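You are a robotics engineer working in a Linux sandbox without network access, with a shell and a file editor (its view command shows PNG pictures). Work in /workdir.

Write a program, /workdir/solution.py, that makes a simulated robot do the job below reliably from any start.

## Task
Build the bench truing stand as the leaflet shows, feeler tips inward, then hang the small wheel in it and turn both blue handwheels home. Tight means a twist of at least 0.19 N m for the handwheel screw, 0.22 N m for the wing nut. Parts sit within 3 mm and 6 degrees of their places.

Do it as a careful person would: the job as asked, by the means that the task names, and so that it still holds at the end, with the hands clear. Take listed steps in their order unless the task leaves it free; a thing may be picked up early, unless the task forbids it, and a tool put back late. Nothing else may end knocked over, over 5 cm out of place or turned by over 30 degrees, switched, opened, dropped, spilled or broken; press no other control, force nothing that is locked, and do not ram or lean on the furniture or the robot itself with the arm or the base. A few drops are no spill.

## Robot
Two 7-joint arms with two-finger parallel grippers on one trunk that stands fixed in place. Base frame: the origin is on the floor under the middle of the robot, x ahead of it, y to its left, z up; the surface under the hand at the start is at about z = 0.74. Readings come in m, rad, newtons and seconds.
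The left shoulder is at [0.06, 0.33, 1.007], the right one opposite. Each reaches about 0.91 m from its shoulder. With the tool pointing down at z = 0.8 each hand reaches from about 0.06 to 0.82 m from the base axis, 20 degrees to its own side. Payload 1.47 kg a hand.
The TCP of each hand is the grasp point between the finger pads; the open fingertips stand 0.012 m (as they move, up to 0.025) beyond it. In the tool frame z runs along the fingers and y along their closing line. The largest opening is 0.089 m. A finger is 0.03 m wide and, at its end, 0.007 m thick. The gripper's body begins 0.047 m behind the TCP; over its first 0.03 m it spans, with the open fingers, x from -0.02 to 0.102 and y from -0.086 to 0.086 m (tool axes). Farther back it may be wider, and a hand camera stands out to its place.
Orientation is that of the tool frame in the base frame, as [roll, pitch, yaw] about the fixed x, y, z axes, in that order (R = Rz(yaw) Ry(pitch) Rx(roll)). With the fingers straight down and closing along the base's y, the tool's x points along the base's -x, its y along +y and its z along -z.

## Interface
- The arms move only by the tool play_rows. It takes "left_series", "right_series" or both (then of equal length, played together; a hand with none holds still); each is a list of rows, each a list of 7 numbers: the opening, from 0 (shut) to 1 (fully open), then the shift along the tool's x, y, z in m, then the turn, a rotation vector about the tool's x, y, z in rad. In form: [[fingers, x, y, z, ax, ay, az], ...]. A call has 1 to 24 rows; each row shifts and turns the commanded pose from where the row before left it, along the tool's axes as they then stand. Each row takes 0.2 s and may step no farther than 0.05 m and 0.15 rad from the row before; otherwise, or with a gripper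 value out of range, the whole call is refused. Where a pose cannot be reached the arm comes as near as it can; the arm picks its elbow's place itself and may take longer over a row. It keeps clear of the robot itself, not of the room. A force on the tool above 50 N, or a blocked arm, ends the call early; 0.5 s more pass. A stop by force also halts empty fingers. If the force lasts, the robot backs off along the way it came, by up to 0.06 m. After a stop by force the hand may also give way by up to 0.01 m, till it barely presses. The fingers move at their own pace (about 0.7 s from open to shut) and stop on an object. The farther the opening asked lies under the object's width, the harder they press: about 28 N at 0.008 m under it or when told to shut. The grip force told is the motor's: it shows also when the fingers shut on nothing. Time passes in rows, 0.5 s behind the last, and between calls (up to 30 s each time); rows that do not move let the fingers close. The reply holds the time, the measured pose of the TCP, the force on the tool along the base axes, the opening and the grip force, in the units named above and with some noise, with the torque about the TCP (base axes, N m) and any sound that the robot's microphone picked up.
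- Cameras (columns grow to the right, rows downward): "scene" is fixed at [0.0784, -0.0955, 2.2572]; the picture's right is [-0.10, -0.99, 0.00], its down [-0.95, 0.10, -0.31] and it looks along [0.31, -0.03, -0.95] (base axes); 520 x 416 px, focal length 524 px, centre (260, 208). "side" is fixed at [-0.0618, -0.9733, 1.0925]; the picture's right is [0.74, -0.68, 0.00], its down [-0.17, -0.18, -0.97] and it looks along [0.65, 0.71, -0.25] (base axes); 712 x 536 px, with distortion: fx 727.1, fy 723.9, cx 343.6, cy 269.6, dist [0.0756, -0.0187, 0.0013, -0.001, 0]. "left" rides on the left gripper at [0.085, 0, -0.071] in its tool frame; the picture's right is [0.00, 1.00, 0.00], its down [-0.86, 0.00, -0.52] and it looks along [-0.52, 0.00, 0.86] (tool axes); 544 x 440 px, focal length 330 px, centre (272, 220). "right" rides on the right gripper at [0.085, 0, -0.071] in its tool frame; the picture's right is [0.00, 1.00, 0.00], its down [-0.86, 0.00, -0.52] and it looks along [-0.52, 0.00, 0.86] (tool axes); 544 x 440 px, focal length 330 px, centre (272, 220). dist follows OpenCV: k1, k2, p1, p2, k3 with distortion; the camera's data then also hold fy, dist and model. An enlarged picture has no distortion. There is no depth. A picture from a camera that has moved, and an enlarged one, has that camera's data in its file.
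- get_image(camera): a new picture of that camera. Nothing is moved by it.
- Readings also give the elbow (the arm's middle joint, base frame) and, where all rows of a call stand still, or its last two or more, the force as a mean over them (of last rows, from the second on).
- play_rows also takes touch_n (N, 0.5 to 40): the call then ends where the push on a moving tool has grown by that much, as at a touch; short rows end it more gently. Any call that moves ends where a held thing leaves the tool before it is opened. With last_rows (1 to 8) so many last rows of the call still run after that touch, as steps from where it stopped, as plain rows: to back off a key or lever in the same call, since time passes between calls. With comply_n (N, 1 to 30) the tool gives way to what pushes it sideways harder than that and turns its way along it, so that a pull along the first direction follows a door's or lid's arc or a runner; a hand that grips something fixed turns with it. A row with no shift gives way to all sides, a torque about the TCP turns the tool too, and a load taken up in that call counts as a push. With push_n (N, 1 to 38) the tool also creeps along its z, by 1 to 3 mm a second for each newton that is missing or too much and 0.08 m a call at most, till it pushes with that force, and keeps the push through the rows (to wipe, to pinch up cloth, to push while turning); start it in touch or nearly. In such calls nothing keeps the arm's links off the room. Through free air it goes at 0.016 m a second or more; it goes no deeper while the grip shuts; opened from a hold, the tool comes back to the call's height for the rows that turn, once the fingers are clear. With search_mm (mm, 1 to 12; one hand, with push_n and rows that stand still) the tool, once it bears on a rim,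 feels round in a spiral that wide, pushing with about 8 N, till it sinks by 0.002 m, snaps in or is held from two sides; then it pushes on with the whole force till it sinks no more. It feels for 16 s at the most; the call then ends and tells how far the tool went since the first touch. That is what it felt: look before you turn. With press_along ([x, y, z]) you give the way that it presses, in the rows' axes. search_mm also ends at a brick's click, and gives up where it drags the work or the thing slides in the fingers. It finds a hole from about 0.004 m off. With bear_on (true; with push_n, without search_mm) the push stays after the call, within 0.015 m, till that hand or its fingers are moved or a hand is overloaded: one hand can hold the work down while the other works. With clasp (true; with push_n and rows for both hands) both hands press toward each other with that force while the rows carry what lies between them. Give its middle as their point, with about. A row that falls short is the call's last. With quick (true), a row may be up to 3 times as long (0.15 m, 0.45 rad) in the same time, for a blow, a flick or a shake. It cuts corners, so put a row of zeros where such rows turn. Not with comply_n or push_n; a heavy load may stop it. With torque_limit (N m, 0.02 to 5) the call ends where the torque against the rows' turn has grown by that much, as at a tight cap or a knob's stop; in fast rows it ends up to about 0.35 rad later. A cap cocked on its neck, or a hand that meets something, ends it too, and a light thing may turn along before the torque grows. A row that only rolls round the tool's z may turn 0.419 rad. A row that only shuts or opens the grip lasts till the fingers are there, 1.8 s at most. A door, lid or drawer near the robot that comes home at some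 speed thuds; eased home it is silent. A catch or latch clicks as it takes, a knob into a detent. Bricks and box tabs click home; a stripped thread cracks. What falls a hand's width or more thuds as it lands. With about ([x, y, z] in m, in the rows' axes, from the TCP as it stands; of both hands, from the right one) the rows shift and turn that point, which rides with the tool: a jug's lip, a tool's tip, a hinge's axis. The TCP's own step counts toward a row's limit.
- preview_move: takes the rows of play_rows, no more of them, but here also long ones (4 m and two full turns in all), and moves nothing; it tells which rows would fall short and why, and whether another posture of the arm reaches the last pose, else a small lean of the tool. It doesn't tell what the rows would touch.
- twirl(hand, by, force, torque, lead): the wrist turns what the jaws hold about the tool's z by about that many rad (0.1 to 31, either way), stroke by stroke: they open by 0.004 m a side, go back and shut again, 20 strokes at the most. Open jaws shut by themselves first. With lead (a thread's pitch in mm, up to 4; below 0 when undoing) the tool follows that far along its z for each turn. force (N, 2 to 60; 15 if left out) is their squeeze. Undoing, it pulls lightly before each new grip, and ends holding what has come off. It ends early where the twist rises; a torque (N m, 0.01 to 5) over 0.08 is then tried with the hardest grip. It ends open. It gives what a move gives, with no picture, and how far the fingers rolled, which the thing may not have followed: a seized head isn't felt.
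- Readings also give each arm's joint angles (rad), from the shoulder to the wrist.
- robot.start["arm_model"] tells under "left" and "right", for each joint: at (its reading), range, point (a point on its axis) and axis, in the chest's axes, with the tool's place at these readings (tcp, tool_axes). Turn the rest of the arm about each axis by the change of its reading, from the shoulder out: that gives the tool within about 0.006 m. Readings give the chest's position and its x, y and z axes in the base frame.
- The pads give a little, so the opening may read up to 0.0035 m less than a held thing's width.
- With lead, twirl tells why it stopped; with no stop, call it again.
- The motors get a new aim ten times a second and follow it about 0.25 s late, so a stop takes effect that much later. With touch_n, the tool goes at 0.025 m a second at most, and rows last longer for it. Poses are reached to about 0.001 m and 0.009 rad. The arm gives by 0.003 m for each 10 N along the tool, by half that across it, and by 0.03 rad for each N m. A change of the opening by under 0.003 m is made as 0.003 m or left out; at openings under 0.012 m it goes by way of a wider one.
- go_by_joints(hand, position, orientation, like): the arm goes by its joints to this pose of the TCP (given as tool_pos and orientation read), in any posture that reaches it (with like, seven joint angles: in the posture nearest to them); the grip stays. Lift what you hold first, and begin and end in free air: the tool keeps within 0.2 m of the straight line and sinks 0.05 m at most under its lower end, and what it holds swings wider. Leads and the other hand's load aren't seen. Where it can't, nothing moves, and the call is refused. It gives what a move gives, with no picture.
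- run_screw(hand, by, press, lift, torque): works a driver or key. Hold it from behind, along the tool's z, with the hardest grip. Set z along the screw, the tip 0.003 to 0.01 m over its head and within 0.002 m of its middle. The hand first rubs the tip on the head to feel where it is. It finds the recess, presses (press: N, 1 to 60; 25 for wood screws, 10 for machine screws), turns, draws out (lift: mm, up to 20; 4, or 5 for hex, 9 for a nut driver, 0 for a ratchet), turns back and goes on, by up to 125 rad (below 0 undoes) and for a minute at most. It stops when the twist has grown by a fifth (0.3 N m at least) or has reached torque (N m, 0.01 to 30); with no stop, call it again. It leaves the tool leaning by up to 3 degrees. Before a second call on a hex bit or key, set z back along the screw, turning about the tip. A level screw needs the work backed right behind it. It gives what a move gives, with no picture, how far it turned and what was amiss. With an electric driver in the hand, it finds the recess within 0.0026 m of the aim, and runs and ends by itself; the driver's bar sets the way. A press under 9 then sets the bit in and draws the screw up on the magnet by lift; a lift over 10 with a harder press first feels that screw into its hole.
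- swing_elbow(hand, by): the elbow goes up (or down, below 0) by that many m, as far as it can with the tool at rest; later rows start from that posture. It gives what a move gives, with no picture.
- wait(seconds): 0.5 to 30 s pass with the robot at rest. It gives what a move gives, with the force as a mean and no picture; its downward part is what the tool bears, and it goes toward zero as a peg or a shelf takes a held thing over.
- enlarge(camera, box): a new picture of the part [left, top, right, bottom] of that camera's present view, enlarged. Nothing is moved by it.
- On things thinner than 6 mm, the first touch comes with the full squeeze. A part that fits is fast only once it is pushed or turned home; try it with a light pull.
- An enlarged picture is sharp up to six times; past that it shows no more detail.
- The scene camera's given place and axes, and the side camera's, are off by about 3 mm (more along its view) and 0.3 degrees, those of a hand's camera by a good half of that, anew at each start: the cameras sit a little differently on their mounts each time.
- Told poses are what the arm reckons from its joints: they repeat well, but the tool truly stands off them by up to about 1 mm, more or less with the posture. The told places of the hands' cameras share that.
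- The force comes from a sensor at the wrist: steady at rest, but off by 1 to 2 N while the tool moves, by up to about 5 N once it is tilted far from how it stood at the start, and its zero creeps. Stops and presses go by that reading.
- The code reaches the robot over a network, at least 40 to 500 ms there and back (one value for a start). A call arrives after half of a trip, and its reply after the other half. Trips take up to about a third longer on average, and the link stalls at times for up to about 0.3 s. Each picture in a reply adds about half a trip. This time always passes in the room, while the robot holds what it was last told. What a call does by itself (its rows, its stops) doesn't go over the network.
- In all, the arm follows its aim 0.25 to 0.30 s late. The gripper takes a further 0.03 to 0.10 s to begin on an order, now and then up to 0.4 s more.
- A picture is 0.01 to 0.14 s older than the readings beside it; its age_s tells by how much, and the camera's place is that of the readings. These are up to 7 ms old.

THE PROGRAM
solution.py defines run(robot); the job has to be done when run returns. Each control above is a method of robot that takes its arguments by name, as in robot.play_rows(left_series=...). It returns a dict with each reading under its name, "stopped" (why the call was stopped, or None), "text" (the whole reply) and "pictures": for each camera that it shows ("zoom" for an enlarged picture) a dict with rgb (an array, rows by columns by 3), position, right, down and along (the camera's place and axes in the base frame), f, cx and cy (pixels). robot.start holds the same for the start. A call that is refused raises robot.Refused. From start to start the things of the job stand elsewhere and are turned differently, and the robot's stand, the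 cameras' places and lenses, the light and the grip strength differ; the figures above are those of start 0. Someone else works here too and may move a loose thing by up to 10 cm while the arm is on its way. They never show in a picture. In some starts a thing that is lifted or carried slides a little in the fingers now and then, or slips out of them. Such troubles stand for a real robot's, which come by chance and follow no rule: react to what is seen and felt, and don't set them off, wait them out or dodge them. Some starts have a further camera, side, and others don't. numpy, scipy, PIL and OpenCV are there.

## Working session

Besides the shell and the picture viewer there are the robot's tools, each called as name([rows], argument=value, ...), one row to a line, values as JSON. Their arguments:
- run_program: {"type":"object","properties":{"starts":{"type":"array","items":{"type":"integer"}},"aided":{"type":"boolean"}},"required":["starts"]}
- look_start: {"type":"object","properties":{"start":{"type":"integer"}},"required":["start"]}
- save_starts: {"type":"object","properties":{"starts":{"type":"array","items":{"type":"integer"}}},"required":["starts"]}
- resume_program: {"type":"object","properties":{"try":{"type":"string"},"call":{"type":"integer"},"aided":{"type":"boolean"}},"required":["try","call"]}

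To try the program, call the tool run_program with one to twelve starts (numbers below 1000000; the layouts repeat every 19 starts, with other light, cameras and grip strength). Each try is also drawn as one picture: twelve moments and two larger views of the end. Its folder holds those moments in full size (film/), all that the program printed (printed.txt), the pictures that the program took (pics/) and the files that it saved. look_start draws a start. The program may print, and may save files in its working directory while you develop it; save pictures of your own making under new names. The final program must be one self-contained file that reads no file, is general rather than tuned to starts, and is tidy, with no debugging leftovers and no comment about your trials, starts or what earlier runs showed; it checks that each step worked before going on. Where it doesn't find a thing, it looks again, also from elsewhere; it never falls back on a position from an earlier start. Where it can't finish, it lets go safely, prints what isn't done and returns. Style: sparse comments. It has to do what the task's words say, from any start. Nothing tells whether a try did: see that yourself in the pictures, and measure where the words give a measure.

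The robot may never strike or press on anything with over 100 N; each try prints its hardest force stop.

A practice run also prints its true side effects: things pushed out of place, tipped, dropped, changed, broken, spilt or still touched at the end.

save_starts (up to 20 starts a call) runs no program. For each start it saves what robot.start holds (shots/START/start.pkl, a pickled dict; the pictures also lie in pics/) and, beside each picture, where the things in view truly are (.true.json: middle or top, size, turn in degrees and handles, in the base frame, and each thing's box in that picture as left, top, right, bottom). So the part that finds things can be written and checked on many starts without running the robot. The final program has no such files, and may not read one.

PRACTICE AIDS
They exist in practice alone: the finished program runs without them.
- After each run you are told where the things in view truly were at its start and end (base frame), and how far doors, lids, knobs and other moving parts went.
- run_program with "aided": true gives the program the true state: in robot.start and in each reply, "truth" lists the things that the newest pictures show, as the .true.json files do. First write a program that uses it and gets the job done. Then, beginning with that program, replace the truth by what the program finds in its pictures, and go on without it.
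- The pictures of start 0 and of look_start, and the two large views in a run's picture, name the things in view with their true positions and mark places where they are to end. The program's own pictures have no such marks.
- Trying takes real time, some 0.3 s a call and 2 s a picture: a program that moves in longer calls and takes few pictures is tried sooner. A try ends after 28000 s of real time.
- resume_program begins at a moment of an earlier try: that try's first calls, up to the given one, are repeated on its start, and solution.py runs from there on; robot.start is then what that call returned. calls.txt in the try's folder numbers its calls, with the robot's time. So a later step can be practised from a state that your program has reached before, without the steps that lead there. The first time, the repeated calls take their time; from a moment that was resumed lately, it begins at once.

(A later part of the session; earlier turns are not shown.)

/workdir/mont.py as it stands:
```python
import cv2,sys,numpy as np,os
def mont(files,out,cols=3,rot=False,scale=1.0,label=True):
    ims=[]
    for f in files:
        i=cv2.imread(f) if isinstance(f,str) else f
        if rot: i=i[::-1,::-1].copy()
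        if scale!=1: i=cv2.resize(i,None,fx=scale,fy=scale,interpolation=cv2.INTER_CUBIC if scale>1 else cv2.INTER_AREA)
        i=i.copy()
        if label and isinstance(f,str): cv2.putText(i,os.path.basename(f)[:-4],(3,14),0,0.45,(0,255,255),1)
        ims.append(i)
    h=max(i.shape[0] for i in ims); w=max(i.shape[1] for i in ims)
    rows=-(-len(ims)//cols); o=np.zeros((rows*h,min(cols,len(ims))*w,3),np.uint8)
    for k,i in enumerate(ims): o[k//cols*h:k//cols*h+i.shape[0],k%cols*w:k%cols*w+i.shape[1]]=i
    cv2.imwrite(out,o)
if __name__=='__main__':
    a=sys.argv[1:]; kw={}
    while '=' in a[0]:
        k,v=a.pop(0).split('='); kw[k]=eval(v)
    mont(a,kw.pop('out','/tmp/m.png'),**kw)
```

```bash
cd /workdir; cat src/h_plan.py dev/rec.py lg
```

```text
# ---------------------------------------------------------------- choosing grips

HOVER = 48.0


class Stance:
    """A way to hold a thing somewhere: the tool's pose, and the direction in which the open hand leaves it."""

    def __init__(self, arm, grip, tool, back):
        self.arm, self.grip, self.tool, self.back = arm, grip, tool, back

    @property
    def hover(self):
        return moved(self.tool, HOVER * self.back)


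def displaced(tools, d):
    tools = tools.copy()
    tools[:, :3, 3] += d
    return tools


def rate(arm, tools, hulls, fixed, way):
    """The cost of each tool pose, from which the hand also has to go by `way`, and the better way to back off."""
    cost, back = np.full(len(tools), np.inf), -tools[:, :3, 2]
    wrist = tools[:, :3, 3] + 247 * back

    def free(*offsets):
        return np.min([room(displaced(tools[i], d)[:, None] @ hulls[i], fixed, 15.0).min(1) for d in offsets], 0)

    i = np.flatnonzero((wrist[:, 2] > TABLE + 60) & (np.linalg.norm(wrist - arm.chain.shoulder, axis=1) < 780))
    i = i[free(0) > 0.2]
    Q, strain, points = arm.chain.solve(tools[i])
    strain += 2 * ramp(np.abs(Q[:, 6]), 1.9, 2.8) + np.where(room(link_hull(points), fixed, 15.0).min(1) > 4, 0, np.inf)
    cost[i] = 2 * strain + 1 - back[i, 2]
    i = i[np.isfinite(strain) & (np.abs(Q[:, 6]) < arm.chain.limits[6, 1] - 0.2)]
    cost[np.setdiff1d(np.arange(len(tools)), i)] = np.inf
    along, above = (free(*(3 * Z + s * HOVER * d for s in (0.25, 0.6, 1))) for d in (back[i], Z))
    back[i[above > along + 3]] = Z
    least = np.minimum(np.maximum(along, above), free(3 * Z + way / 2, 3 * Z + way))
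    cost[i] += np.where(least > 1, 4 * ramp(least, 12, 1) ** 2 + 3 * ramp(free(3 * Z), 3, 0.5), np.inf)
    for d in HOVER * back[i], way:
        cost[i] += arm.chain.solve(displaced(tools[i], d))[1]
    return cost, back


class Options:
    """For each of some poses of a thing and each grip in `use`, the best stance of one arm and its cost."""

    def __init__(self, arm, kind, poses, fixed, way, use=True, sway=0.0, grips=None):
        self.arm, self.grips = arm, grips or kind.grips
        tilts = sway * np.array((0, -0.7, 0.7, -1, 1) if sway else (0,))
        held = np.array([[turned(g.pose, t * g.pose[:3, 1], kind.centre) @ inv(g.pose) for g in self.grips]
                         for t in tilts])
        placed = (np.array(poses)[:, None] @ kind.turns)[:, :, None, None] @ held
        low = (placed[..., 2, :3] @ kind.shape.corners.T).min(-1) + placed[..., 2, 3]
        placed[..., 2, 3] += low[:, :, :1] - low
        self.tools = (placed @ np.array([g.pose for g in self.grips])).reshape(len(poses), -1, len(self.grips), 4, 4)
        hulls = np.array([hand_hull(g.width + g.slack) for g in self.grips])
        self.all, self.back = np.full(self.tools.shape[:3], np.inf), np.zeros((*self.tools.shape[:3], 3))
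        n, k, g = np.nonzero(np.broadcast_to(use, self.all.shape) & (self.tools[..., 2, 2] < 0.1))
        cost, self.back[n, k, g] = rate(arm, self.tools[n, k, g], hulls[g], fixed, way)
        self.all[n, k, g] = cost + 3 * np.abs(tilts)[k % len(tilts)] + np.array([g.cost / 2 for g in self.grips])[g]

    @property
    def cost(self):
        return self.all.min(1)

    def stance(self, n, g):
        k = self.all[n, :, g].argmin()
        return Stance(self.arm, self.grips[g], self.tools[n, k, g], self.back[n, k, g])


class Spin:
    """The best strokes by which an arm can turn a thing home from the pose T."""

    def __init__(self, arm, kind, T, fixed):
        self.arm, self.grips, grip = arm, kind.grips, kind.grips[0]
        tools = T @ grip.pose @ np.array(spins(36))
        Q, strain, points = arm.chain.solve(tools)
        free = np.min([arm.clearance(tools @ shift(z=z), grip.width + grip.slack, fixed, points=points)
                       for z in (-20, 0, kind.thread.travel)], 0)
        best = np.inf, 0, 0
        for steps in kind.thread.strokes:
            swept = (np.arange(36)[:, None] + np.arange(-1, steps + 2)) % 36
            roll, least = np.abs(np.unwrap(Q[swept, 6])).max(1), free[swept].min(1)
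            cost = 2 * strain + ramp(roll, 1.8, 3) + 4 * ramp(least, 12, 1) ** 2 + 40 / steps - 2
            cost[(roll > arm.chain.limits[6, 1] - 0.05) | (least < 0.5)] = np.inf
            best = min(best, (cost.min(), cost.argmin(), steps))
        self.tool, self.stroke, self.least = tools[best[1]], best[2] * PI / 18, best[0]
        self.cost = np.array([[self.least if g.mounts else np.inf for g in kind.grips]])

    def stance(self, _=0, g=0):
        return Stance(self.arm, self.grips[g], self.tool, -self.tool[:3, 2])


def rest_places(bench, thing):
    """Poses in which the thing can be set down for another grip."""
    kind, B, fixed = thing.kind, bench.base.pose, bench.hull(thing)
    places = [thing.home] if kind.stored else []
    if kind is WASHER:
        places += [bar.pose @ shift(x, 80, 21.3) for bar in bench.all(BAR) for x in (-35, 35)]
    spots = [(s * u, v, 20) for s in (-1, 1) for u, v in ((70, -75), (150, -75), (110, -20), (160, -10))]
    for spot, rest, yaw in itertools.product(spots, kind.parks, np.arange(12) * PI / 6):
        places.append(B @ level(*spot, yaw) @ rest)
    roomy = room(displaced(np.array(places or [B]), 12 * Z)[:, None] @ kind.hull, fixed).min(1) > 6
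    return [T for T, ok in zip(places, roomy) if ok]


def plan(arms, bench, thing, ends):
    """The next carry toward the cheapest end: how to take the thing, and where to rest it if it cannot go there yet.

    `ends` holds the cost of finishing with each arm and grip.
    """
    kind, fixed, lift = thing.kind, bench.hull(thing), thing.kind.lift * Z
    takes = [Options(arm, kind, [kind.plain(thing.pose)], fixed, lift) for arm in arms]
    missed = [thing.missed.count((g.width, g.depth)) for g in kind.grips]
    start, onward = np.array([o.cost[0] for o in takes]) + 3 * np.square(missed), ends
    best = np.isfinite(start) & (start <= np.sort(start, None)[:12].max())
    plain, places = np.array([g.cost < 0.5 for g in kind.grips]), rest_places(bench, thing)
    for rests in range(2 * bool(places)):
        if (start + onward).min() < 8 + 12 * rests:
            break
        picks = [Options(arm, kind, places, fixed, lift, np.isfinite(c)).cost + c for arm, c in zip(arms, onward)]
        worth = np.min(picks, (0, 2)) + 5
        if not np.isfinite(worth).any():
            break
        useful = [T for T, w in zip(places, worth) if np.isfinite(w)]
        puts = [Options(arm, kind, useful, fixed, lift, b | plain, kind.sway) for arm, b in zip(arms, best)]
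        through = np.array([o.cost for o in puts]) + worth[np.isfinite(worth), None]
        onward = np.minimum(ends, through.min(1))
    a, g = np.unravel_index((start + onward).argmin(), start.shape)
    if not np.isfinite(start[a, g] + onward[a, g]):
        return None
    if onward[a, g] == ends[a, g]:
        return takes[a].stance(0, g), None, None
    n = through[a, :, g].argmin()
    return takes[a].stance(0, g), puts[a].stance(n, g), useful[n]
import pickle,time,os,sys,traceback,json,glob
np.set_printoptions(precision=2,suppress=True,linewidth=200)
DEV=json.load(open('/workdir/dev/conf.json'))
class Rec:
    def __init__(s,robot):
        s.robot=robot; s.start=robot.start; s.Refused=robot.Refused; s.n=0; s.t=0; s.truth=None; s.rd={k:v for k,v in robot.start.items() if k!='pictures'}; s.shots=[]
    def __getattr__(s,name):
        f=getattr(s.robot,name)
        def g(**k):
            s.n+=1; r=f(**k); s.t=r.get('t',s.t)
            s.rd.update({a:b for a,b in r.items() if a!='pictures'})
            ex={a:b for a,b in r.items() if not a.startswith(('left','right','chest','pictures','text','stopped','truth')) and a!='t' and name not in('preview_move','enlarge','get_image') and 'since the first' not in a}
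            st=(r.get('stopped') or '').replace('the force on the tool changed by as much as was asked','touch').split('; the commanded')[0]
            if (st and 'touch' not in st) or ex or name=='twirl' or 'search_mm' in k: note('  reply',name,st[:140],ex or '',[l for l in r['text'].split('\n') if not l.startswith(('left','right','chest','t:','stopped in'))] if name=='twirl' else '')
            if name=='preview_move' and 'fall short' in r['text']: note('  preview',r['text'][:300].replace('\n',' '),np.array(s.rd[list(k)[0][:-7]+'_joint angles']))
            if name in('get_image','enlarge'):
                p=list(r['pictures'].values())[0]
                s.truth=r.get('truth'); s.shots.append(dict(n=s.n,cam=k['camera'],rd={a:b for a,b in s.rd.items() if a!='arm_model'},pic={a:b for a,b in p.items() if a!='rgb'}))
                pickle.dump(s.shots,open('shots.pkl','wb'))
            return r
        return g
REC=JOB=None
NAMES={'base':'stand base','upright':'stand upright','gauge bar':'gauge bar','washer':'stud washer','wing nut':'wing nut','feeler':'rim feeler','handwheel':'handwheel screw','wheel':'small spoked wheel'}
def overlay(view,items,gamma=0.8):
    im=np.ascontiguousarray((255*np.clip(view.image/255,0,1)**gamma).astype(np.uint8)[:,:,::-1])
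    for sh,T in items:
        i,o=visible_edges(sh,T,view,[x for x in items if x[1] is not T]+view.blocks)
        for (u,v),oo in zip(view.project(apply(T,sh.points[i])),o):
            cv2.circle(im,(int((u-.5)*8),int((v-.5)*8)),8,(255,0,255) if oo else (255,255,0),-1,cv2.LINE_AA,3)
    return im
def note(*a,show=None):
    n,t=(REC.n,REC.t) if REC else (0,0)
    line='[%d %.0fs] '%(n,t)+' '.join('%.2f'%x if isinstance(x,(float,np.floating)) else str(x) for x in a).replace('array','')
    if REC is None: print(line); return
    if REC.truth and JOB and a[0] in('aim','set down','mounted','relocate','searched'):
        def err(k,T):
            c=apply(T,k.shape.corners); m=(c.min(0)+c.max(0))/2 if k is not BASE else apply(T,k.shape.middle)
            d=[m-1000*np.array(x['centre']) for x in REC.truth if x['name']==NAMES.get(k.name) and 'centre' in x]
            return min(d,key=norm).round(1) if d else None
        h=[x.held for x in JOB.arms if x.held]
        if a[0] in('aim','set down') and h: line+=' ERR %s'%err(h[0].kind,h[0].pose)
        elif show: k=[k for k in KIT if k.shape is show[1][-1][0]]; line+=' ERR %s'%err(k[0],show[1][-1][1]) if k else ''
        if a[0]=='aim': line+=' B %s'%err(BASE,JOB.bench.base.pose)
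    open('log.txt','a').write(line+'\n')
    if show: cv2.imwrite('ov_%04d_%s.png'%(n,str(a[0]).replace(' ','')),overlay(*show))
KINDS={k.name:k for k in (BASE,LEAFLET,TRAY,UPRIGHT,BAR,WASHER,NUT,FEELER,SCREW,WHEEL,CRADLE,CHOCK)}
def dump_state(job):
    b=job.bench; ix=lambda t:None if t is None else b.things.index(t)
    return dict(n=REC.n,back=b.back,things=[{**t.__dict__,'kind':t.kind.name} for t in b.things],sites=[{k:v for k,v in s.__dict__.items() if k in('done',)}|dict(thing=ix(s.thing)) for s in job.sites],
      arms=[{k:v for k,v in a.__dict__.items() if k not in('robot','readings','chain','held')}|dict(held=ix(a.held)) for a in job.arms],rd={k:v for k,v in job.arms[0].readings.items() if k!='pictures'})
def load_state(robot,st):
    class S: pass
    r=S(); r.start={**st['rd'],'pictures':{a['side']:a['lens'] for a in st['arms']}}
    job=Job(r); b=job.bench; b.back=st.get('back',775)
    for d in st['things']:
        t=Thing(KINDS[d['kind']],d['pose']); t.__dict__.update({k:v for k,v in d.items() if k!='kind'}); b.things.append(t)
    for s,d in zip(job.sites,st['sites']): s.__dict__.update(d); s.thing=None if d['thing'] is None else b.things[d['thing']]; s.done=d.get('done',s.thing is not None)
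    for a,d in zip(job.arms,st['arms']): a.__dict__.update(d); a.robot=robot; a.held=None if d['held'] is None else b.things[d['held']]
    return job
class Enough(BaseException): pass
def checkpoint(job,site):
    k=job.sites.index(site) if isinstance(site,Site) else site
    if REC is None: return
    note('=== site',k); pickle.dump(dump_state(job),open('state_%s_%d.pkl'%(k,REC.n),'wb'))
    if k==DEV.get('until'): raise Enough()
def run(robot):
    global REC,JOB
    REC=Rec(robot)
    if DEV.get('state'):
        st=pickle.load(open(glob.glob('/workdir/runs/'+DEV['state'])[0],'rb')); REC.n=DEV.get('call',st['n']); st['rd'].update({k:v for k,v in robot.start.items() if k!='pictures'}); REC.rd.update(st['rd']); job=load_state(REC,st); note('resumed',st['rd']['t'],robot.start.get('t'))
    else: job=Job(REC)
    JOB=job
    for k in DEV.get('skip',[]): job.sites[k].skip=True
    try:
        exec(open('/workdir/dev/'+DEV['script']).read(),globals()|dict(job=job)) if DEV.get('script') else job.work()
        if not DEV.get('script'): job.withdraw()
    except Enough: pass
    except Exception:
        note(traceback.format_exc()); print('FAILED',traceback.format_exc().split('\n')[-2]); job.withdraw()
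#!/usr/bin/env python3
# lg RUN [from to] [width]
import sys,glob,re
a=sys.argv[1:]; f=glob.glob('/workdir/runs/'+a[0].replace(':','_start')+('' if ':' in a[0] else '*')+'/log.txt')[0]
lo,hi=(int(a[1]),int(a[2])) if len(a)>2 else (0,1e9); w=int(a[3]) if len(a)>3 else 150; n=0; last=None
for l in open(f):
    m=re.match(r'\[(\d+) (\d+)s\] *(.*)',l)
    if m: n=int(m[1]); t=m[3]
    elif l.startswith('    ') or not l.strip(' ~^\n'): continue
    else: t=l.strip()
    if not lo<=n<=hi or 'get_image' in t or 'torque grew' in t or t.startswith('stroke') and 'ALL' not in a: continue
    t=re.sub(r'(\d\.\d)\d+(?=[ \]])',r'\1',t) if 0 else t
    t=re.sub(r'\[[^\[\]]*\]',lambda x:'('+' '.join('%g'%round(float(v),1) if re.match(r'^-?[\d.]+(e.*)?$',v) else v for v in x[0][1:-1].replace(',',' ').split())+')',t).replace('reply play_rows stopped in ','').replace('it sank and bears again, or is held from two sides','sank')[:w]
    print(('' if n==last else '\n%d '%n)+t,end='; '); last=n
print()
```

run_program(starts=[34,35,36,37,38,44], aided=true)

```text
start 34: the program ran to its end; ended at 1306 s after 751 calls; force stops 0; side effects: none; picture: runs/028_start34/film.png
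truly, at the start (base frame, m): stand base middle [0.554, 0.054, 0.762], turned -91.0 degrees; stand upright middle [0.749, -0.215, 0.823], turned -7.0 degrees; stand upright middle [0.607, 0.327, 0.823], turned 7.0 degrees; stud washer middle [0.715, -0.339, 0.759], turned -90.0 degrees; stud washer middle [0.66, -0.339, 0.759], turned -90.0 degrees; stud washer middle [0.605, -0.339, 0.759], turned -90.0 degrees; gauge bar middle [0.438, -0.43, 0.751], turned -101.0 degrees; rim feeler middle [0.541, -0.396, 0.785], turned 0.0 degrees; rim feeler middle [0.541, -0.34, 0.785], turned 0.0 degrees; small spoked wheel middle [0.603, 0.474, 0.858], turned 161.0 degrees; wing nut middle [0.53, -0.194, 0.748], turned -168.0 degrees; wing nut middle [0.792, -0.316, 0.748], turned -4.0 degrees; wing nut middle [0.384, -0.285, 0.748], turned 74.0 degrees; handwheel screw middle [0.448, -0.259, 0.773], turned -170.0 degrees; handwheel screw middle [0.408, 0.303, 0.773], turned 10.0 degrees; screw cradle middle [0.447, -0.266, 0.758], turned -88.0 degrees
truly, at the end (base frame, m): stand base middle [0.554, 0.054, 0.762], turned -91.0 degrees; stand upright middle [0.611, -0.057, 0.849], turned 99.0 degrees; stand upright middle [0.616, 0.161, 0.849], turned -94.0 degrees; stud washer middle [0.474, 0.056, 0.773], turned 163.0 degrees; stud washer middle [0.61, -0.097, 0.773], turned -61.0 degrees; stud washer middle [0.616, 0.203, 0.773], turned -83.0 degrees; gauge bar middle [0.511, 0.054, 0.777], turned -93.0 degrees; rim feeler middle [0.552, 0.024, 0.807], turned -92.0 degrees; rim feeler middle [0.554, 0.081, 0.807], turned 88.0 degrees; small spoked wheel middle [0.614, 0.052, 0.916], turned 179.0 degrees; wing nut middle [0.617, 0.202, 0.785], turned -76.0 degrees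; wing nut middle [0.61, -0.098, 0.785], turned -141.0 degrees; wing nut middle [0.474, 0.055, 0.785], turned 48.0 degrees; handwheel screw middle [0.611, -0.036, 0.916], turned -1.0 degrees; handwheel screw middle [0.616, 0.14, 0.916], turned 179.0 degrees; screw cradle middle [0.408, 0.309, 0.758], turned 92.0 degrees

start 35: the simulator could not run this start; take another

start 36: the program ran to its end; ended at 1111 s after 575 calls; force stops 0; side effects: none; picture: runs/028_start36/film.png
truly, at the start (base frame, m): stand base middle [0.462, 0.1, 0.762], turned -89.0 degrees; stand upright middle [0.618, -0.183, 0.823], turned -7.0 degrees; stand upright middle [0.577, 0.353, 0.823], turned -4.0 degrees; stud washer middle [0.621, -0.276, 0.759], turned -89.0 degrees; stud washer middle [0.566, -0.277, 0.759], turned -89.0 degrees; stud washer middle [0.511, -0.278, 0.759], turned -89.0 degrees; gauge bar middle [0.35, -0.37, 0.751], turned -88.0 degrees; rim feeler middle [0.449, -0.335, 0.785], turned 1.0 degrees; rim feeler middle [0.448, -0.279, 0.785], turned 1.0 degrees; small spoked wheel middle [0.556, 0.506, 0.858], turned -148.0 degrees; wing nut middle [0.615, -0.42, 0.748], turned -15.0 degrees; wing nut middle [0.685, -0.311, 0.748], turned -121.0 degrees; wing nut middle [0.444, -0.42, 0.748], turned -174.0 degrees; handwheel screw middle [0.352, -0.21, 0.773], turned -155.0 degrees; handwheel screw middle [0.352, 0.369, 0.773], turned -8.0 degrees; leaflet middle [0.694, 0.075, 0.873], turned -89.0 degrees
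truly, at the end (base frame, m): stand base middle [0.461, 0.1, 0.762], turned -89.0 degrees; stand upright middle [0.523, -0.009, 0.849], turned 89.0 degrees; stand upright middle [0.521, 0.209, 0.849], turned -86.0 degrees; stud washer middle [0.381, 0.099, 0.773], turned 136.0 degrees; stud washer middle [0.523, -0.05, 0.773], turned 0.0 degrees; stud washer middle [0.52, 0.25, 0.773], turned -120.0 degrees; gauge bar middle [0.42, 0.099, 0.777], turned -89.0 degrees; rim feeler middle [0.449, -0.335, 0.785], turned 1.0 degrees; rim feeler middle [0.448, -0.279, 0.785], turned 1.0 degrees; small spoked wheel middle [0.556, 0.506, 0.858], turned -148.0 degrees; wing nut middle [0.381, 0.099, 0.785], turned -52.0 degrees; wing nut middle [0.52, 0.25, 0.785], turned 118.0 degrees; wing nut middle [0.523, -0.05, 0.785], turned 38.0 degrees; handwheel screw middle [0.352, -0.21, 0.773], turned -155.0 degrees; handwheel screw middle [0.352, 0.369, 0.773], turned -8.0 degrees; screw cradle middle [0.355, 0.375, 0.758], turned 74.0 degrees
FAILED <run_path>.Trouble: the left arm finds no free way

start 37: the program ran to its end; ended at 949 s after 559 calls; force stops 0; side effects: none; picture: runs/028_start37/film.png
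truly, at the start (base frame, m): stand base middle [0.42, 0.073, 0.762], turned -90.0 degrees; stand upright middle [0.522, -0.182, 0.823], turned -13.0 degrees; stand upright middle [0.49, 0.339, 0.823], turned -11.0 degrees; stud washer middle [0.628, -0.263, 0.759], turned -91.0 degrees; stud washer middle [0.573, -0.263, 0.759], turned -91.0 degrees; stud washer middle [0.518, -0.262, 0.759], turned -91.0 degrees; gauge bar middle [0.334, -0.405, 0.751], turned 12.0 degrees; rim feeler middle [0.453, -0.317, 0.785], turned -1.0 degrees; rim feeler middle [0.454, -0.261, 0.785], turned -1.0 degrees; small spoked wheel middle [0.47, 0.524, 0.858], turned 177.0 degrees; wing nut middle [0.428, -0.387, 0.748], turned -161.0 degrees; wing nut middle [0.597, -0.412, 0.748], turned 67.0 degrees; wing nut middle [0.654, -0.408, 0.748], turned -21.0 degrees; handwheel screw middle [0.364, -0.233, 0.773], turned -162.0 degrees; handwheel screw middle [0.362, 0.379, 0.773], turned 39.0 degrees; screw cradle middle [0.364, -0.24, 0.758], turned -79.0 degrees
truly, at the end (base frame, m): stand base middle [0.42, 0.073, 0.762], turned -90.0 degrees; stand upright middle [0.48, -0.036, 0.849], turned 91.0 degrees; stand upright middle [0.481, 0.183, 0.849], turned -89.0 degrees; stud washer middle [0.34, 0.073, 0.773], turned 164.0 degrees; stud washer middle [0.48, -0.077, 0.773], turned -74.0 degrees; stud washer middle [0.48, 0.224, 0.773], turned 46.0 degrees; gauge bar middle [0.378, 0.073, 0.777], turned -90.0 degrees; rim feeler middle [0.453, -0.317, 0.785], turned -1.0 degrees; rim feeler middle [0.454, -0.261, 0.785], turned -1.0 degrees; small spoked wheel middle [0.47, 0.524, 0.858], turned 177.0 degrees; wing nut middle [0.48, 0.224, 0.785], turned -56.0 degrees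; wing nut middle [0.48, -0.076, 0.785], turned -143.0 degrees; wing nut middle [0.344, -0.076, 0.771], turned 0.0 degrees; handwheel screw middle [0.364, -0.233, 0.773], turned -162.0 degrees; handwheel screw middle [0.362, 0.379, 0.773], turned 39.0 degrees; screw cradle middle [0.359, 0.385, 0.758], turned 122.0 degrees
FAILED <run_path>.Trouble: no hand can bring the wing nut to its place

start 38: the program ran to its end; ended at 1390 s after 747 calls; force stops 0; side effects: none; picture: runs/028_start38/film.png
truly, at the start (base frame, m): stand base middle [0.55, -0.122, 0.762], turned -86.0 degrees; stand upright middle [0.65, -0.384, 0.823], turned -11.0 degrees; stand upright middle [0.713, 0.159, 0.823], turned -5.0 degrees; stud washer middle [0.715, -0.467, 0.759], turned -90.0 degrees; stud washer middle [0.66, -0.467, 0.759], turned -90.0 degrees; stud washer middle [0.605, -0.467, 0.759], turned -90.0 degrees; gauge bar middle [0.433, -0.578, 0.751], turned 152.0 degrees; rim feeler middle [0.541, -0.523, 0.785], turned 0.0 degrees; rim feeler middle [0.541, -0.467, 0.785], turned 0.0 degrees; small spoked wheel middle [0.72, 0.303, 0.858], turned 157.0 degrees; wing nut middle [0.556, -0.398, 0.748], turned 99.0 degrees; wing nut middle [0.777, -0.415, 0.748], turned -34.0 degrees; wing nut middle [0.674, -0.585, 0.748], turned 49.0 degrees; handwheel screw middle [0.448, -0.412, 0.773], turned -169.0 degrees; handwheel screw middle [0.532, 0.197, 0.773], turned -15.0 degrees; screw cradle middle [0.448, -0.418, 0.758], turned -87.0 degrees
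truly, at the end (base frame, m): stand base middle [0.55, -0.122, 0.762], turned -86.0 degrees; stand upright middle [0.618, -0.227, 0.849], turned 96.0 degrees; stand upright middle [0.602, -0.009, 0.849], turned -86.0 degrees; stud washer middle [0.471, -0.127, 0.773], turned 46.0 degrees; stud washer middle [0.6, 0.031, 0.773], turned -116.0 degrees; gauge bar middle [0.508, -0.124, 0.777], turned -86.0 degrees; rim feeler middle [0.553, -0.15, 0.807], turned -86.0 degrees; rim feeler middle [0.549, -0.094, 0.807], turned 94.0 degrees; small spoked wheel middle [0.72, 0.305, 0.858], turned -69.0 degrees; wing nut middle [0.6, 0.032, 0.785], turned 109.0 degrees; wing nut middle [0.621, -0.268, 0.785], turned 44.0 degrees; wing nut middle [0.471, -0.128, 0.785], turned 28.0 degrees; handwheel screw middle [0.448, -0.412, 0.773], turned -169.0 degrees; handwheel screw middle [0.532, 0.197, 0.773], turned -15.0 degrees; screw cradle middle [0.448, -0.418, 0.758], turned -87.0 degrees
FAILED <run_path>.Trouble: the left arm finds no free way

start 44: the program ran to its end; ended at 753 s after 391 calls; force stops 0; side effects: none; picture: runs/028_start44/film.png
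truly, at the start (base frame, m): stand base middle [0.486, 0.09, 0.762], turned 80.0 degrees; stand upright middle [0.597, -0.175, 0.823], turned 9.0 degrees; stand upright middle [0.646, 0.34, 0.823], turned 2.0 degrees; stud washer middle [0.666, -0.265, 0.759], turned -87.0 degrees; stud washer middle [0.611, -0.267, 0.759], turned -87.0 degrees; stud washer middle [0.556, -0.27, 0.759], turned -87.0 degrees; gauge bar middle [0.383, -0.338, 0.751], turned -56.0 degrees; rim feeler middle [0.495, -0.329, 0.785], turned 3.0 degrees; rim feeler middle [0.493, -0.273, 0.785], turned 3.0 degrees; small spoked wheel middle [0.682, 0.489, 0.858], turned 177.0 degrees; wing nut middle [0.707, -0.162, 0.748], turned -127.0 degrees; wing nut middle [0.569, -0.396, 0.748], turned -138.0 degrees; wing nut middle [0.486, -0.219, 0.748], turned -134.0 degrees; handwheel screw middle [0.356, -0.183, 0.773], turned -176.0 degrees; handwheel screw middle [0.487, 0.428, 0.773], turned -9.0 degrees; screw cradle middle [0.355, -0.19, 0.758], turned -93.0 degrees
truly, at the end (base frame, m): stand base middle [0.486, 0.09, 0.762], turned 80.0 degrees; stand upright middle [0.408, -0.007, 0.849], turned 77.0 degrees; stand upright middle [0.447, 0.209, 0.849], turned -93.0 degrees; stud washer middle [0.564, 0.076, 0.773], turned 154.0 degrees; stud washer middle [0.454, 0.249, 0.773], turned -40.0 degrees; stud washer middle [0.401, -0.046, 0.773], turned -11.0 degrees; gauge bar middle [0.527, 0.082, 0.777], turned 80.0 degrees; rim feeler middle [0.495, -0.329, 0.785], turned 3.0 degrees; rim feeler middle [0.493, -0.273, 0.785], turned 3.0 degrees; small spoked wheel middle [0.682, 0.489, 0.858], turned 177.0 degrees; wing nut middle [0.454, 0.248, 0.785], turned -43.0 degrees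; wing nut middle [0.569, -0.396, 0.748], turned -138.0 degrees; wing nut middle [0.4, -0.047, 0.785], turned -150.0 degrees; handwheel screw middle [0.356, -0.183, 0.773], turned -176.0 degrees; handwheel screw middle [0.487, 0.428, 0.773], turned -9.0 degrees; screw cradle middle [0.489, 0.435, 0.758], turned 73.0 degrees
FAILED <run_path>.Trouble: the right arm finds no free way
```

```bash
cd /workdir; cat src/e_chain.py; for s in 34 36 37 38 44; do echo "== $s"; grep -n "TROUBLE\|=== site\|unwind\|preview" runs/028_start$s/log.txt | cut -c1-150 | tr '\n' ';' | sed 's/=== site/S/g' | cut -c1-2200; echo; done
```

```text
# ---------------------------------------------------------------- kinematics

class Chain:
    """One arm's kinematics, for many poses at once."""

    def __init__(self, model, chest):
        self.at, self.limits = np.array(model['at']), np.array(model['range'])
        self.axes = np.array(model['axis']) @ chest[:3, :3].T
        self.points = apply(chest, 1000 * np.array(model['point']))
        self.tool = chest @ pose(1000 * np.array(model['tcp']), np.array(model['tool_axes']).T)
        self.shoulder = self.points[1]
        self.points[6] += self.axes[6] * np.dot(self.points[5] - self.points[6], self.axes[6])
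        K = np.cross(np.eye(3), self.axes[:, None])
        self.skew = K, K @ K

    def forward(self, Q):
        T, axes, points = np.tile(np.eye(4), (len(Q), 1, 1)), [], []
        R, p = T[:, :3, :3], T[:, :3, 3]
        for j, a in enumerate((Q - self.at).T[..., None, None]):
            axes.append(R @ self.axes[j])
            points.append(R @ self.points[j] + p)
            R = R @ (np.eye(3) + np.sin(a) * self.skew[0][j] + (1 - np.cos(a)) * self.skew[1][j])
            p = points[-1] - R @ self.points[j]
        T[:, :3, :3], T[:, :3, 3] = R, p
        return T @ self.tool, np.stack(axes, 1), np.stack(points, 1)

    def solve(self, tools):
        """Joints with the elbow up, the strain of that posture (infinite out of reach), and the joints' places."""
        p, z = tools[:, :3, 3], tools[:, :3, 2]
        out = p - 247 * z - self.shoulder
        spread = np.hypot(out[:, 0], out[:, 1])
        far = np.clip(np.hypot(spread - 70, out[:, 2]), 150, 640)
        Q, todo = np.zeros((len(p), 7)), np.arange(len(p))
        Q[:, 0] = np.arctan2(out[:, 1], out[:, 0]) * self.axes[0, 2]
        Q[:, 1] = np.arctan2(spread - 70, out[:, 2]) - np.arccos((far ** 2 - 34400) / (596 * far)) - 0.18
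        Q[:, 3] = 3.54 - np.arccos((212000 - far ** 2) / 209200)
        Q[:, 5] = PI - Q[:, 1] - Q[:, 3]
        stiffness = np.diag([1, 1, 8, 1, 1, 1]) * 0.002
        for _ in range(20):
            T, axes, points = self.forward(Q[todo])
            error = np.c_[(p[todo] - T[:, :3, 3]) / 300, z[todo] - T[:, :3, 2]]
            J = np.concatenate([np.cross(axes, T[:, None, :3, 3] - points) / 300,
                                np.cross(axes, T[:, None, :3, 2])], 2)[:, :6]
            step = np.linalg.solve(J @ J.transpose(0, 2, 1) + stiffness, J @ error[..., None])[..., 0]
            Q[todo, :6] += step / np.maximum(1, np.abs(step).max(1, keepdims=True) / 0.4)
            Q[:, 3] = np.maximum(Q[:, 3], 0.5)
            todo = todo[np.abs(error).max(1) > 0.001]
            if not len(todo):
                break
        T, axes, points = self.forward(Q)
        x0, x1 = T[:, :3, 0], tools[:, :3, 0]
        Q[:, 6] = np.arctan2(np.sum(np.cross(x0, x1) * axes[:, 6], 1), np.sum(x0 * x1, 1))
        spare = np.minimum(Q - self.limits[:, 0], self.limits[:, 1] - Q)
        spare[:, 3] = np.minimum(spare[:, 3], Q[:, 3] - 0.5)
        spare = spare[:, :6].min(1)
        strain = (ramp(spare, 0.5, 0.1) + 2 * ramp(np.abs(Q[:, 0]), 1.3, 2) + 2 * ramp(np.abs(Q[:, 2]), 0.1, 0.5)
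                  + 2 * ramp(np.abs(Q[:, 4]), 1.5, 2.3) + 1.5 * ramp(Q[:, 5], 0.45, 0))
        strain[spare < 0.1] = strain[todo] = np.inf
        return Q, strain, points

    def track(self, q, path):
        """The joints along the path if each step moves them as little as it can, as far as that works."""
        Q = []
        for goal in path:
            for _ in range(4):
                T, axes, points = (a[0] for a in self.forward(q[None]))
                error = np.r_[(goal - T)[:3, 3] / 300, rotvec(goal[:3, :3] @ T[:3, :3].T)]
                J = np.c_[np.cross(axes, T[:3, 3] - points) / 300, axes]
                for _ in range(2):
                    step = J @ np.linalg.solve(J.T @ J + 2e-4 * np.eye(6), error)
                    J[np.where(step < 0, q <= self.limits[:, 0], q >= self.limits[:, 1])] = 0
                    if J.any(1).all():
                        break
                q = np.clip(q + step / max(1, norm(step) / 0.3), *self.limits.T)
                if norm(step) < 0.2 and norm(error) < 0.2:
                    break
            else:
                break
            Q.append(q)
        return np.reshape(Q, (-1, 7))


def glide(A, B, shares, laps=0):
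    """Poses on the straight way from A to B; the roll about the tool's z takes so many extra laps."""
    tip = np.cross(A[:3, 2], B[:3, 2])
    tip = unit(tip) * angle(A[:3, 2], B[:3, 2])
    roll = rotvec((turn(tip) @ A)[:3, :3].T @ B[:3, :3])[2] + 2 * PI * laps
    s = np.asarray(shares, float)[:, None]
    T = np.tile(np.eye(4), (len(s), 1, 1))
    T[:, :3, :3] = (Rotation.from_rotvec(s * tip) * Rotation.from_matrix(A[:3, :3])
                    * Rotation.from_rotvec(s * roll * Z)).as_matrix()
    T[:, :3, 3] = A[:3, 3] + s * (B[:3, 3] - A[:3, 3])
    return T
== 34
4:[25 30s] S 0;15:[56 93s] S 1;28:[87 139s] S 2;41:[113 179s] S 3;59:[169 258s] S 4;69:[196 294s] S 5;79:[222 325s] S 6;92:[268 393s] unwind [ 0.42  0.29 -0.09  2.1   0.03  0.76 -1.81];116:[329 533s] S 7;157:[453 770s] S 8;190:[547 962s] S 9;203:[579 1004s] S 10;214:[608 1042s] S 11;224:[631 1080s] S 12;248:[690 1189s] S 13;

== 36
4:[25 32s] S 0;14:[54 96s] S 1;36:[106 183s] S 2;46:[129 217s] S 3;56:[154 259s] S 4;66:[183 300s] S 5;76:[210 339s] S 6;82:[227 371s] TROUBLE the wing nut has left the fingers;83:[227 371s] S trouble;101:[291 479s] unwind [ 0.95 -0.12 -0.5   2.61 -0.09  0.65 -1.04];122:[350 623s] S 7;132:[376 662s] unwind [ 0.23  0.83  0.01  1.55  0.68  1.74 -2.65];157:[451 831s] S 8;190:[550 1043s] S 9;193:[555 1053s] unwind [ 0.02 -0.59 -0.4   2.11 -0.21  1.58  0.46];194:[558 1058s] TROUBLE the left arm finds no free way;195:[558 1058s] S trouble;197:[558 1058s] unwind [-0.55 -0.52 -0.01  2.12 -0.    1.55  0.23];198:[561 1068s] TROUBLE the left arm finds no free way;199:[561 1068s] S trouble;201:[561 1068s] unwind [-0.54 -0.53 -0.02  2.12 -0.01  1.54  0.24];202:[564 1076s] TROUBLE the left arm finds no free way;203:[564 1076s] S trouble;205:[564 1076s] unwind [-0.53 -0.53 -0.02  2.12 -0.01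  1.55  0.24];206:[567 1084s] TROUBLE the left arm finds no free way;207:[567 1084s] S trouble;209:[567 1084s] unwind [-0.53 -0.53 -0.03  2.12 -0.01  1.54  0.24];210:[570 1092s] TROUBLE the left arm finds no free way;211:[570 1092s] S trouble;213:[570 1092s] unwind [-0.52 -0.53 -0.03  2.12 -0.01  1.55  0.24];214:[573 1105s] TROUBLE the left arm finds no free way;215:[573 1105s] S trouble;

== 37
5:[26 30s] S 0;15:[56 91s] S 1;25:[84 130s] S 2;39:[113 171s] S 3;50:[138 206s] S 4;61:[165 238s] S 5;73:[187 282s] S 6;89:[239 354s] TROUBLE the wing nut has left the fingers;90:[239 354s] S trouble;96:[255 377s] TROUBLE the wing nut has left the fingers;97:[255 377s] S trouble;134:[358 580s] S 7;136:[358 580s] unwind [ 0.78  0.96  0.3   0.93 -0.25  1.28 -1.12];148:[398 649s] TROUBLE the wing nut has left the fingers;149:[398 649s] S trouble;157:[425 690s] TROUBLE the wing nut has left the fingers;158:[425 690s] S trouble;163:[442 718s] unwind [-0.24 -0.55 -0.22  2.12 -0.12  1.56  0.35];190:[518 877s] S 8;201:[555 929s] TROUBLE no hand can bring the wing nut to its place;202:[555 929s] S trouble;203:[555 929s] TROUBLE no hand can bring the wing nut to its place;204:[555 929s] S trouble;205:[555 929s] TROUBLE no hand can bring the wing nut to its place;206:[555 929s] S trouble;207:[555 929s] TROUBLE no hand can bring the wing nut to its place;208:[555 929s] S trouble;209:[555 929s] TROUBLE no hand can bring the wing nut to its place;210:[555 929s] S trouble;211:[555 929s] TROUBLE no hand can bring the wing nut to its place;212:[555 929s] S trouble;

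== 38
4:[24 35s] S 0;16:[55 123s] S 1;26:[88 176s] S 2;39:[114 223s] S 3;49:[138 262s] S 4;67:[188 334s] S 5;78:[215 375s] S 6;112:[306 575s] S 7;144:[397 777s] S 8;182:[504 991s] S 9;195:[537 1038s] S 10;207:[562 1076s] S 11;212:[580 1103s] unwind [ 0.22  0.39 -0.27  1.49  0.29  0.96 -0.56];213:[584 1113s] TROUBLE the left arm finds no free way;214:[584 1113s] S trouble;221:[607 1150s] unwind [-0.17  0.38  0.21  1.5   0.07  0.94 -0.43];222:[611 1159s] TROUBLE the left arm finds no free way;223:[611 1159s] S trouble;230:[638 1201s] unwind [-0.17  0.39  0.21  1.49  0.07  0.94 -0.41];231:[642 1211s] TROUBLE the left arm finds no free way;232:[642 1211s] S trouble;239:[667 1252s] unwind [-0.17  0.39  0.21  1.49  0.07  0.94 -0.43];240:[671 1262s] TROUBLE the left arm finds no free way;241:[671 1262s] S trouble;248:[698 1303s] unwind [-0.17  0.39  0.21  1.5   0.07  0.94 -0.42];249:[702 1312s] TROUBLE the left arm finds no free way;250:[702 1312s] S trouble;257:[727 1352s] unwind [-0.17  0.38  0.21  1.5   0.06  0.94 -0.41];258:[731 1361s] TROUBLE the left arm finds no free way;259:[731 1361s] S trouble;

== 44
4:[25 33s] S 0;14:[55 102s] S 1;24:[79 143s] S 2;38:[117 200s] S 3;48:[141 236s] S 4;59:[170 283s] S 5;69:[196 323s] S 6;100:[291 522s] S 7;110:[320 572s] unwind [-0.02  1.29  0.28  0.76  0.56  1.92 -2.29];134:[390 750s] S 8;137:[391 753s] unwind [ 0.8   1.02  0.39  0.84 -0.34  1.33 -1.27];138:[391 753s] TROUBLE the right arm finds no free way;139:[391 753s] S trouble;141:[391 753s] unwind [ 0.8   1.02  0.39  0.84 -0.34  1.33 -1.27];142:[391 753s] TROUBLE the right arm finds no free way;143:[391 753s] S trouble;145:[391 753s] unwind [ 0.8   1.02  0.39  0.84 -0.34  1.33 -1.27];146:[391 753s] TROUBLE the right arm finds no free way;147:[391 753s] S trouble;149:[391 753s] unwind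 [ 0.8   1.02  0.39  0.84 -0.34  1.33 -1.27];150:[391 753s] TROUBLE the right arm finds no free way;151:[391 753s] S trouble;153:[391 753s] unwind [ 0.8   1.02  0.39  0.84 -0.34  1.33 -1.27];154:[391 753s] TROUBLE the right arm finds no free way;155:[391 753s] S trouble;157:[391 753s] unwind [ 0.8   1.02  0.39  0.84 -0.34  1.33 -1.27];158:[391 753s] TROUBLE the right arm finds no free way;159:[391 753s] S trouble;183:[391 753s] unwind [ 0.8   1.02  0.39  0.84 -0.34  1.33 -1.27];
```

```bash
cd /workdir; ./lg 028:36 540 560 200; echo; ./lg 028:38 562 600 200; echo; ./lg 028:44 380 391 200 | head -12; echo; ./lg 028:37 510 556 200 | head -30
```

```text
550 === site 9; plan feeler left 5 True; 
555 elbow (0 -0.6 -0.4 2.1 -0.2 1.6 0.5); unwind (0 -0.6 -0.4 2.1 -0.2 1.6 0.5); 
558 TROUBLE the left arm finds no free way; === site trouble; plan feeler left 5 True; unwind (-0.6 -0.5 -0 2.1 -0 1.6 0.2); 


562 stand 0.60 (-0.1 0.3 -0) 0.12; mounted 0.67 0.80 (0.3 -2.9 5.3) 0.87 ERR (1.4 -1.1 5.1); === site 11; plan wheel left 4 True; 
563 elbow (0.9 0.4 -0.5 1.8 -0.1 1.1 2); 
570 relocate wheel 0.76 (0.8 -0.5 0) 0.17 ERR (0.1 -0.7 -0.2); 
579 gripped wheel 25.70 (-0.1 -0.3 0) (-0.2 -0.3 1.2); 
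580 unwind (0.2 0.4 -0.3 1.5 0.3 1 -0.6); 
584 TROUBLE the left arm finds no free way; === site trouble; 
588 held 0.65 0.65 (-0.5 0.5 -0.1) (0.1 -0 0); 
594 set down True (40 40 40 40) (-0.1 0.1 -0) (-1.1 0 -0.9) ERR (-0.3 -0.7 0.1); 
597 relocate wheel 0.76 (0.8 -0 0) 0.04 ERR (0.1 -0.2 -0.2); plan wheel left 4 True; 
600 relocate wheel 0.76 (-0 0.1 0) 0.01 ERR (0 -0.2 -0.2); 


390 === site 8; plan wing nut right 3 False; 
391 elbow (0.8 1 0.4 0.8 -0.3 1.3 -1.3); unwind (0.8 1 0.4 0.8 -0.3 1.3 -1.3); TROUBLE the right arm finds no free way; === site trouble; plan wing nut right 3 False; unwind (0.8 1 0.4 0.8 -0.3 1.3 -1.3); TROUBLE the right arm finds no free way; === site trouble; plan wing nut right 3 False; unwind (0.8 1 0.4 0.8 -0.3 1.3 -1.3); TROUBLE the right arm finds no free way; === site trouble; plan wing nut right 3 False; unwind (0.8 1 0.4 0.8 -0.3 1.3 -1.3); TROUBLE the right arm finds no free way; === site trouble; plan wing nut right 3 False; unwind (0.8 1 0.4 0.8 -0.3 1.3 -1.3); TROUBLE the right arm finds no free way; === site trouble; plan wing nut right 3 False; unwind (0.8 1 0.4 0.8 -0.3 1.3 -1.3); TROUBLE the right arm finds no free way; === site trouble; Traceback (most recent call last):; File "solution.py", line 2177, in run; File "solution.py", line 2070, in work; File "solution.py", line 2018, in mount; File "solution.py", line 1839, in fetch; File "solution.py", line 1677, in pick; File "solution.py", line 1555, in go; File "solution.py", line 1172, in travel; <run_path>.Trouble: the right arm finds no free way; unwind (0.8 1 0.4 0.8 -0.3 1.3 -1.3); 


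518 === site 8; plan wing nut right 3 False; 
525 relocate wing nut 0.43 (0.1 1 -0) 0.36 ERR (-0.2 -1.1 -0.1); 
535 floor (-0.1 0.6 -3) (0.4 0.9 1.6); 
536 gripped wing nut 39.80 (0.1 -0.1 -1.4) (-1.8 1.1 5.3); 
541 held 0.56 0.57 (-0.7 -0.3 0) (0.1 -0.1 -0.4); 
544 set down True (6.3 6.3 6.3 6.3) (0.6 0.5 -1.5) (1.1 0.4 -0.6) ERR (0.6 3.2 -2.8); 
547 relocate wing nut 0.19 (0.8 1.4 0.1) 0.52 ERR (0.8 -1.2 -0.5); searched 0.39 (1.1 3.5 0) ERR (1 0.9 -0.5); 
551 elbow (-0.2 -0.5 -0.2 2.1 -0.1 1.6 0.4); 
555 seek wing nut (344 -79 770) [(((343 -76 769)), ((0.2 -0 -1)))]; TROUBLE no hand can bring the wing nut to its place; === site trouble; TROUBLE no hand can bring the wing nut to its place; === site trouble; TROUBLE no hand can bring the wing nut to its place; === site trouble; TROUBLE no hand can bring the wing nut to its place; === site trouble; TROUBLE no hand can bring the wing nut to its place; === site trouble; TROUBLE no hand can bring the wing nut to its place; === site trouble; Traceback (most recent call last):; File "solution.py", line 2177, in run; File "solution.py", line 2070, in work; File "solution.py", line 2018, in mount; File "solution.py", line 1837, in fetch; File "solution.py", line 1832, in choose; <run_path>.Trouble: no hand can bring the wing nut to its place; 
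556 elbow (0.8 -0.4 0.2 2.8 -0.3 0.1 0.2); 
```

```bash
cd /workdir; cat dev/lib.py; cat dev/t_plan2.py; cat dev/par.sh; ls runs/028_start36/state_* runs/028_start38/state_t* runs/028_start44/state_[t8]* runs/028_start37/state_[t8]*
```

```text
import sys,glob,pickle,json,time
sys.path.insert(0,'/workdir'); sys.path.insert(0,'/workdir/dev')
for f in sorted(glob.glob('/workdir/src/[a-z]_*.py')): exec(compile(open(f).read(),f,'exec'))
from mont import mont
np.set_printoptions(precision=2,suppress=True,linewidth=170)
def tool_of(rd,h): return pose(1000*np.array(rd[h+'_tool_pos']),Rotation.from_euler('xyz',rd[h+'_orientation']).as_matrix())
def load_shots(run):
    run=glob.glob(f'/workdir/runs/{run}*')[0]
    S=pickle.load(open(run+'/shots.pkl','rb'))
    fs=[f for f in sorted(glob.glob(run+'/pics/*.png'),key=lambda f:int(f.split('/')[-1].split('_')[0])) if not f.split('/')[-1].startswith('000_')]
    fs=fs[len(fs)-len(S):] if len(fs)>=len(S) else fs
    for s,f in zip(S,fs): s['pic']['rgb']=cv2.imread(f)[:,:,::-1].copy(); s['file']=f
    return S
def view_of(s,mount=MOUNT,white=(1,1,1)): return View(s['pic'],s['cam'],mount,white,1000*s['rd'][s['cam']+'_finger_gap'])
def overlay(view,items,others=(),k=1,gamma=0.8):
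    im=(255*np.clip(view.image/255,0,1)**gamma).astype(np.uint8)[:,:,::-1]
    im=cv2.resize(im,None,fx=k,fy=k,interpolation=cv2.INTER_CUBIC)
    for sh,T in items:
        i,o=visible_edges(sh,T,view,[x for x in list(items)+list(others) if x[1] is not T]+view.blocks)
        for (u,v),oo in zip(view.project(apply(T,sh.points[i])),o):
            cv2.circle(im,(int((u*k-.5)*8),int((v*k-.5)*8)),7,(255,0,255) if oo else (255,255,0),-1,cv2.LINE_AA,3)
    return im

def calibrated(S,n=7):
    W={h:white_of([s['pic'] for s in S[:n] if s['cam']==h]) for h in('left','right')}
    m=adjust([],[view_of(s,MOUNT,W[s['cam']]) for s in S[:n]],dict(left=MOUNT,right=MOUNT))
    return {h:(m[h],W[h]) for h in W}
def truth_of(start):
    from show_truth import truth
    return truth(start%19)
def job_of(state):
    if 'load_state' not in globals(): exec(open('/workdir/dev/rec.py').read(),globals())
    class R:
        class Refused(Exception): pass
        def preview_move(s,**k): return dict(text='ok')
    st=pickle.load(open(glob.glob('/workdir/runs/'+state)[0],'rb'))
    return load_state(R(),st)
exec(open('/workdir/dev/t_plan.py').read().split("if __name__")[0])
for rn in sys.argv[1:]:
    job=job_of(rn+'/state_0_*'); th,back=pickle.load(open('/workdir/dev/stock2/%s.pkl'%rn,'rb')); job.bench.things=[Thing(KINDS[n],T) for n,T in th]; job.bench.back=back
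    print(rn[9:],' '.join(dry(job)),flush=True)
S=$1; shift; A=$(echo $@ | tr ' ' '\n' | awk 'NR%2'); B=$(echo $@ | tr ' ' '\n' | awk 'NR%2==0'); export OMP_NUM_THREADS=1 OPENBLAS_NUM_THREADS=1
python3 /workdir/dev/$S $A > /tmp/o1 2>&1 & python3 /workdir/dev/$S $B > /tmp/o2 2>&1; wait; cat /tmp/o1 /tmp/o2
runs/028_start36/state_0_25.pkl
runs/028_start36/state_1_54.pkl
runs/028_start36/state_2_106.pkl
runs/028_start36/state_3_129.pkl
runs/028_start36/state_4_154.pkl
runs/028_start36/state_5_183.pkl
runs/028_start36/state_6_210.pkl
runs/028_start36/state_7_350.pkl
runs/028_start36/state_8_451.pkl
runs/028_start36/state_9_550.pkl
runs/028_start36/state_trouble_227.pkl
runs/028_start36/state_trouble_558.pkl
runs/028_start36/state_trouble_561.pkl
runs/028_start36/state_trouble_564.pkl
runs/028_start36/state_trouble_567.pkl
runs/028_start36/state_trouble_570.pkl
runs/028_start36/state_trouble_573.pkl
runs/028_start37/state_8_518.pkl
runs/028_start37/state_trouble_239.pkl
runs/028_start37/state_trouble_255.pkl
runs/028_start37/state_trouble_398.pkl
runs/028_start37/state_trouble_425.pkl
runs/028_start37/state_trouble_555.pkl
runs/028_start38/state_trouble_584.pkl
runs/028_start38/state_trouble_611.pkl
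runs/028_start38/state_trouble_642.pkl
runs/028_start38/state_trouble_671.pkl
runs/028_start38/state_trouble_702.pkl
runs/028_start38/state_trouble_731.pkl
runs/028_start44/state_8_390.pkl
runs/028_start44/state_trouble_391.pkl
```

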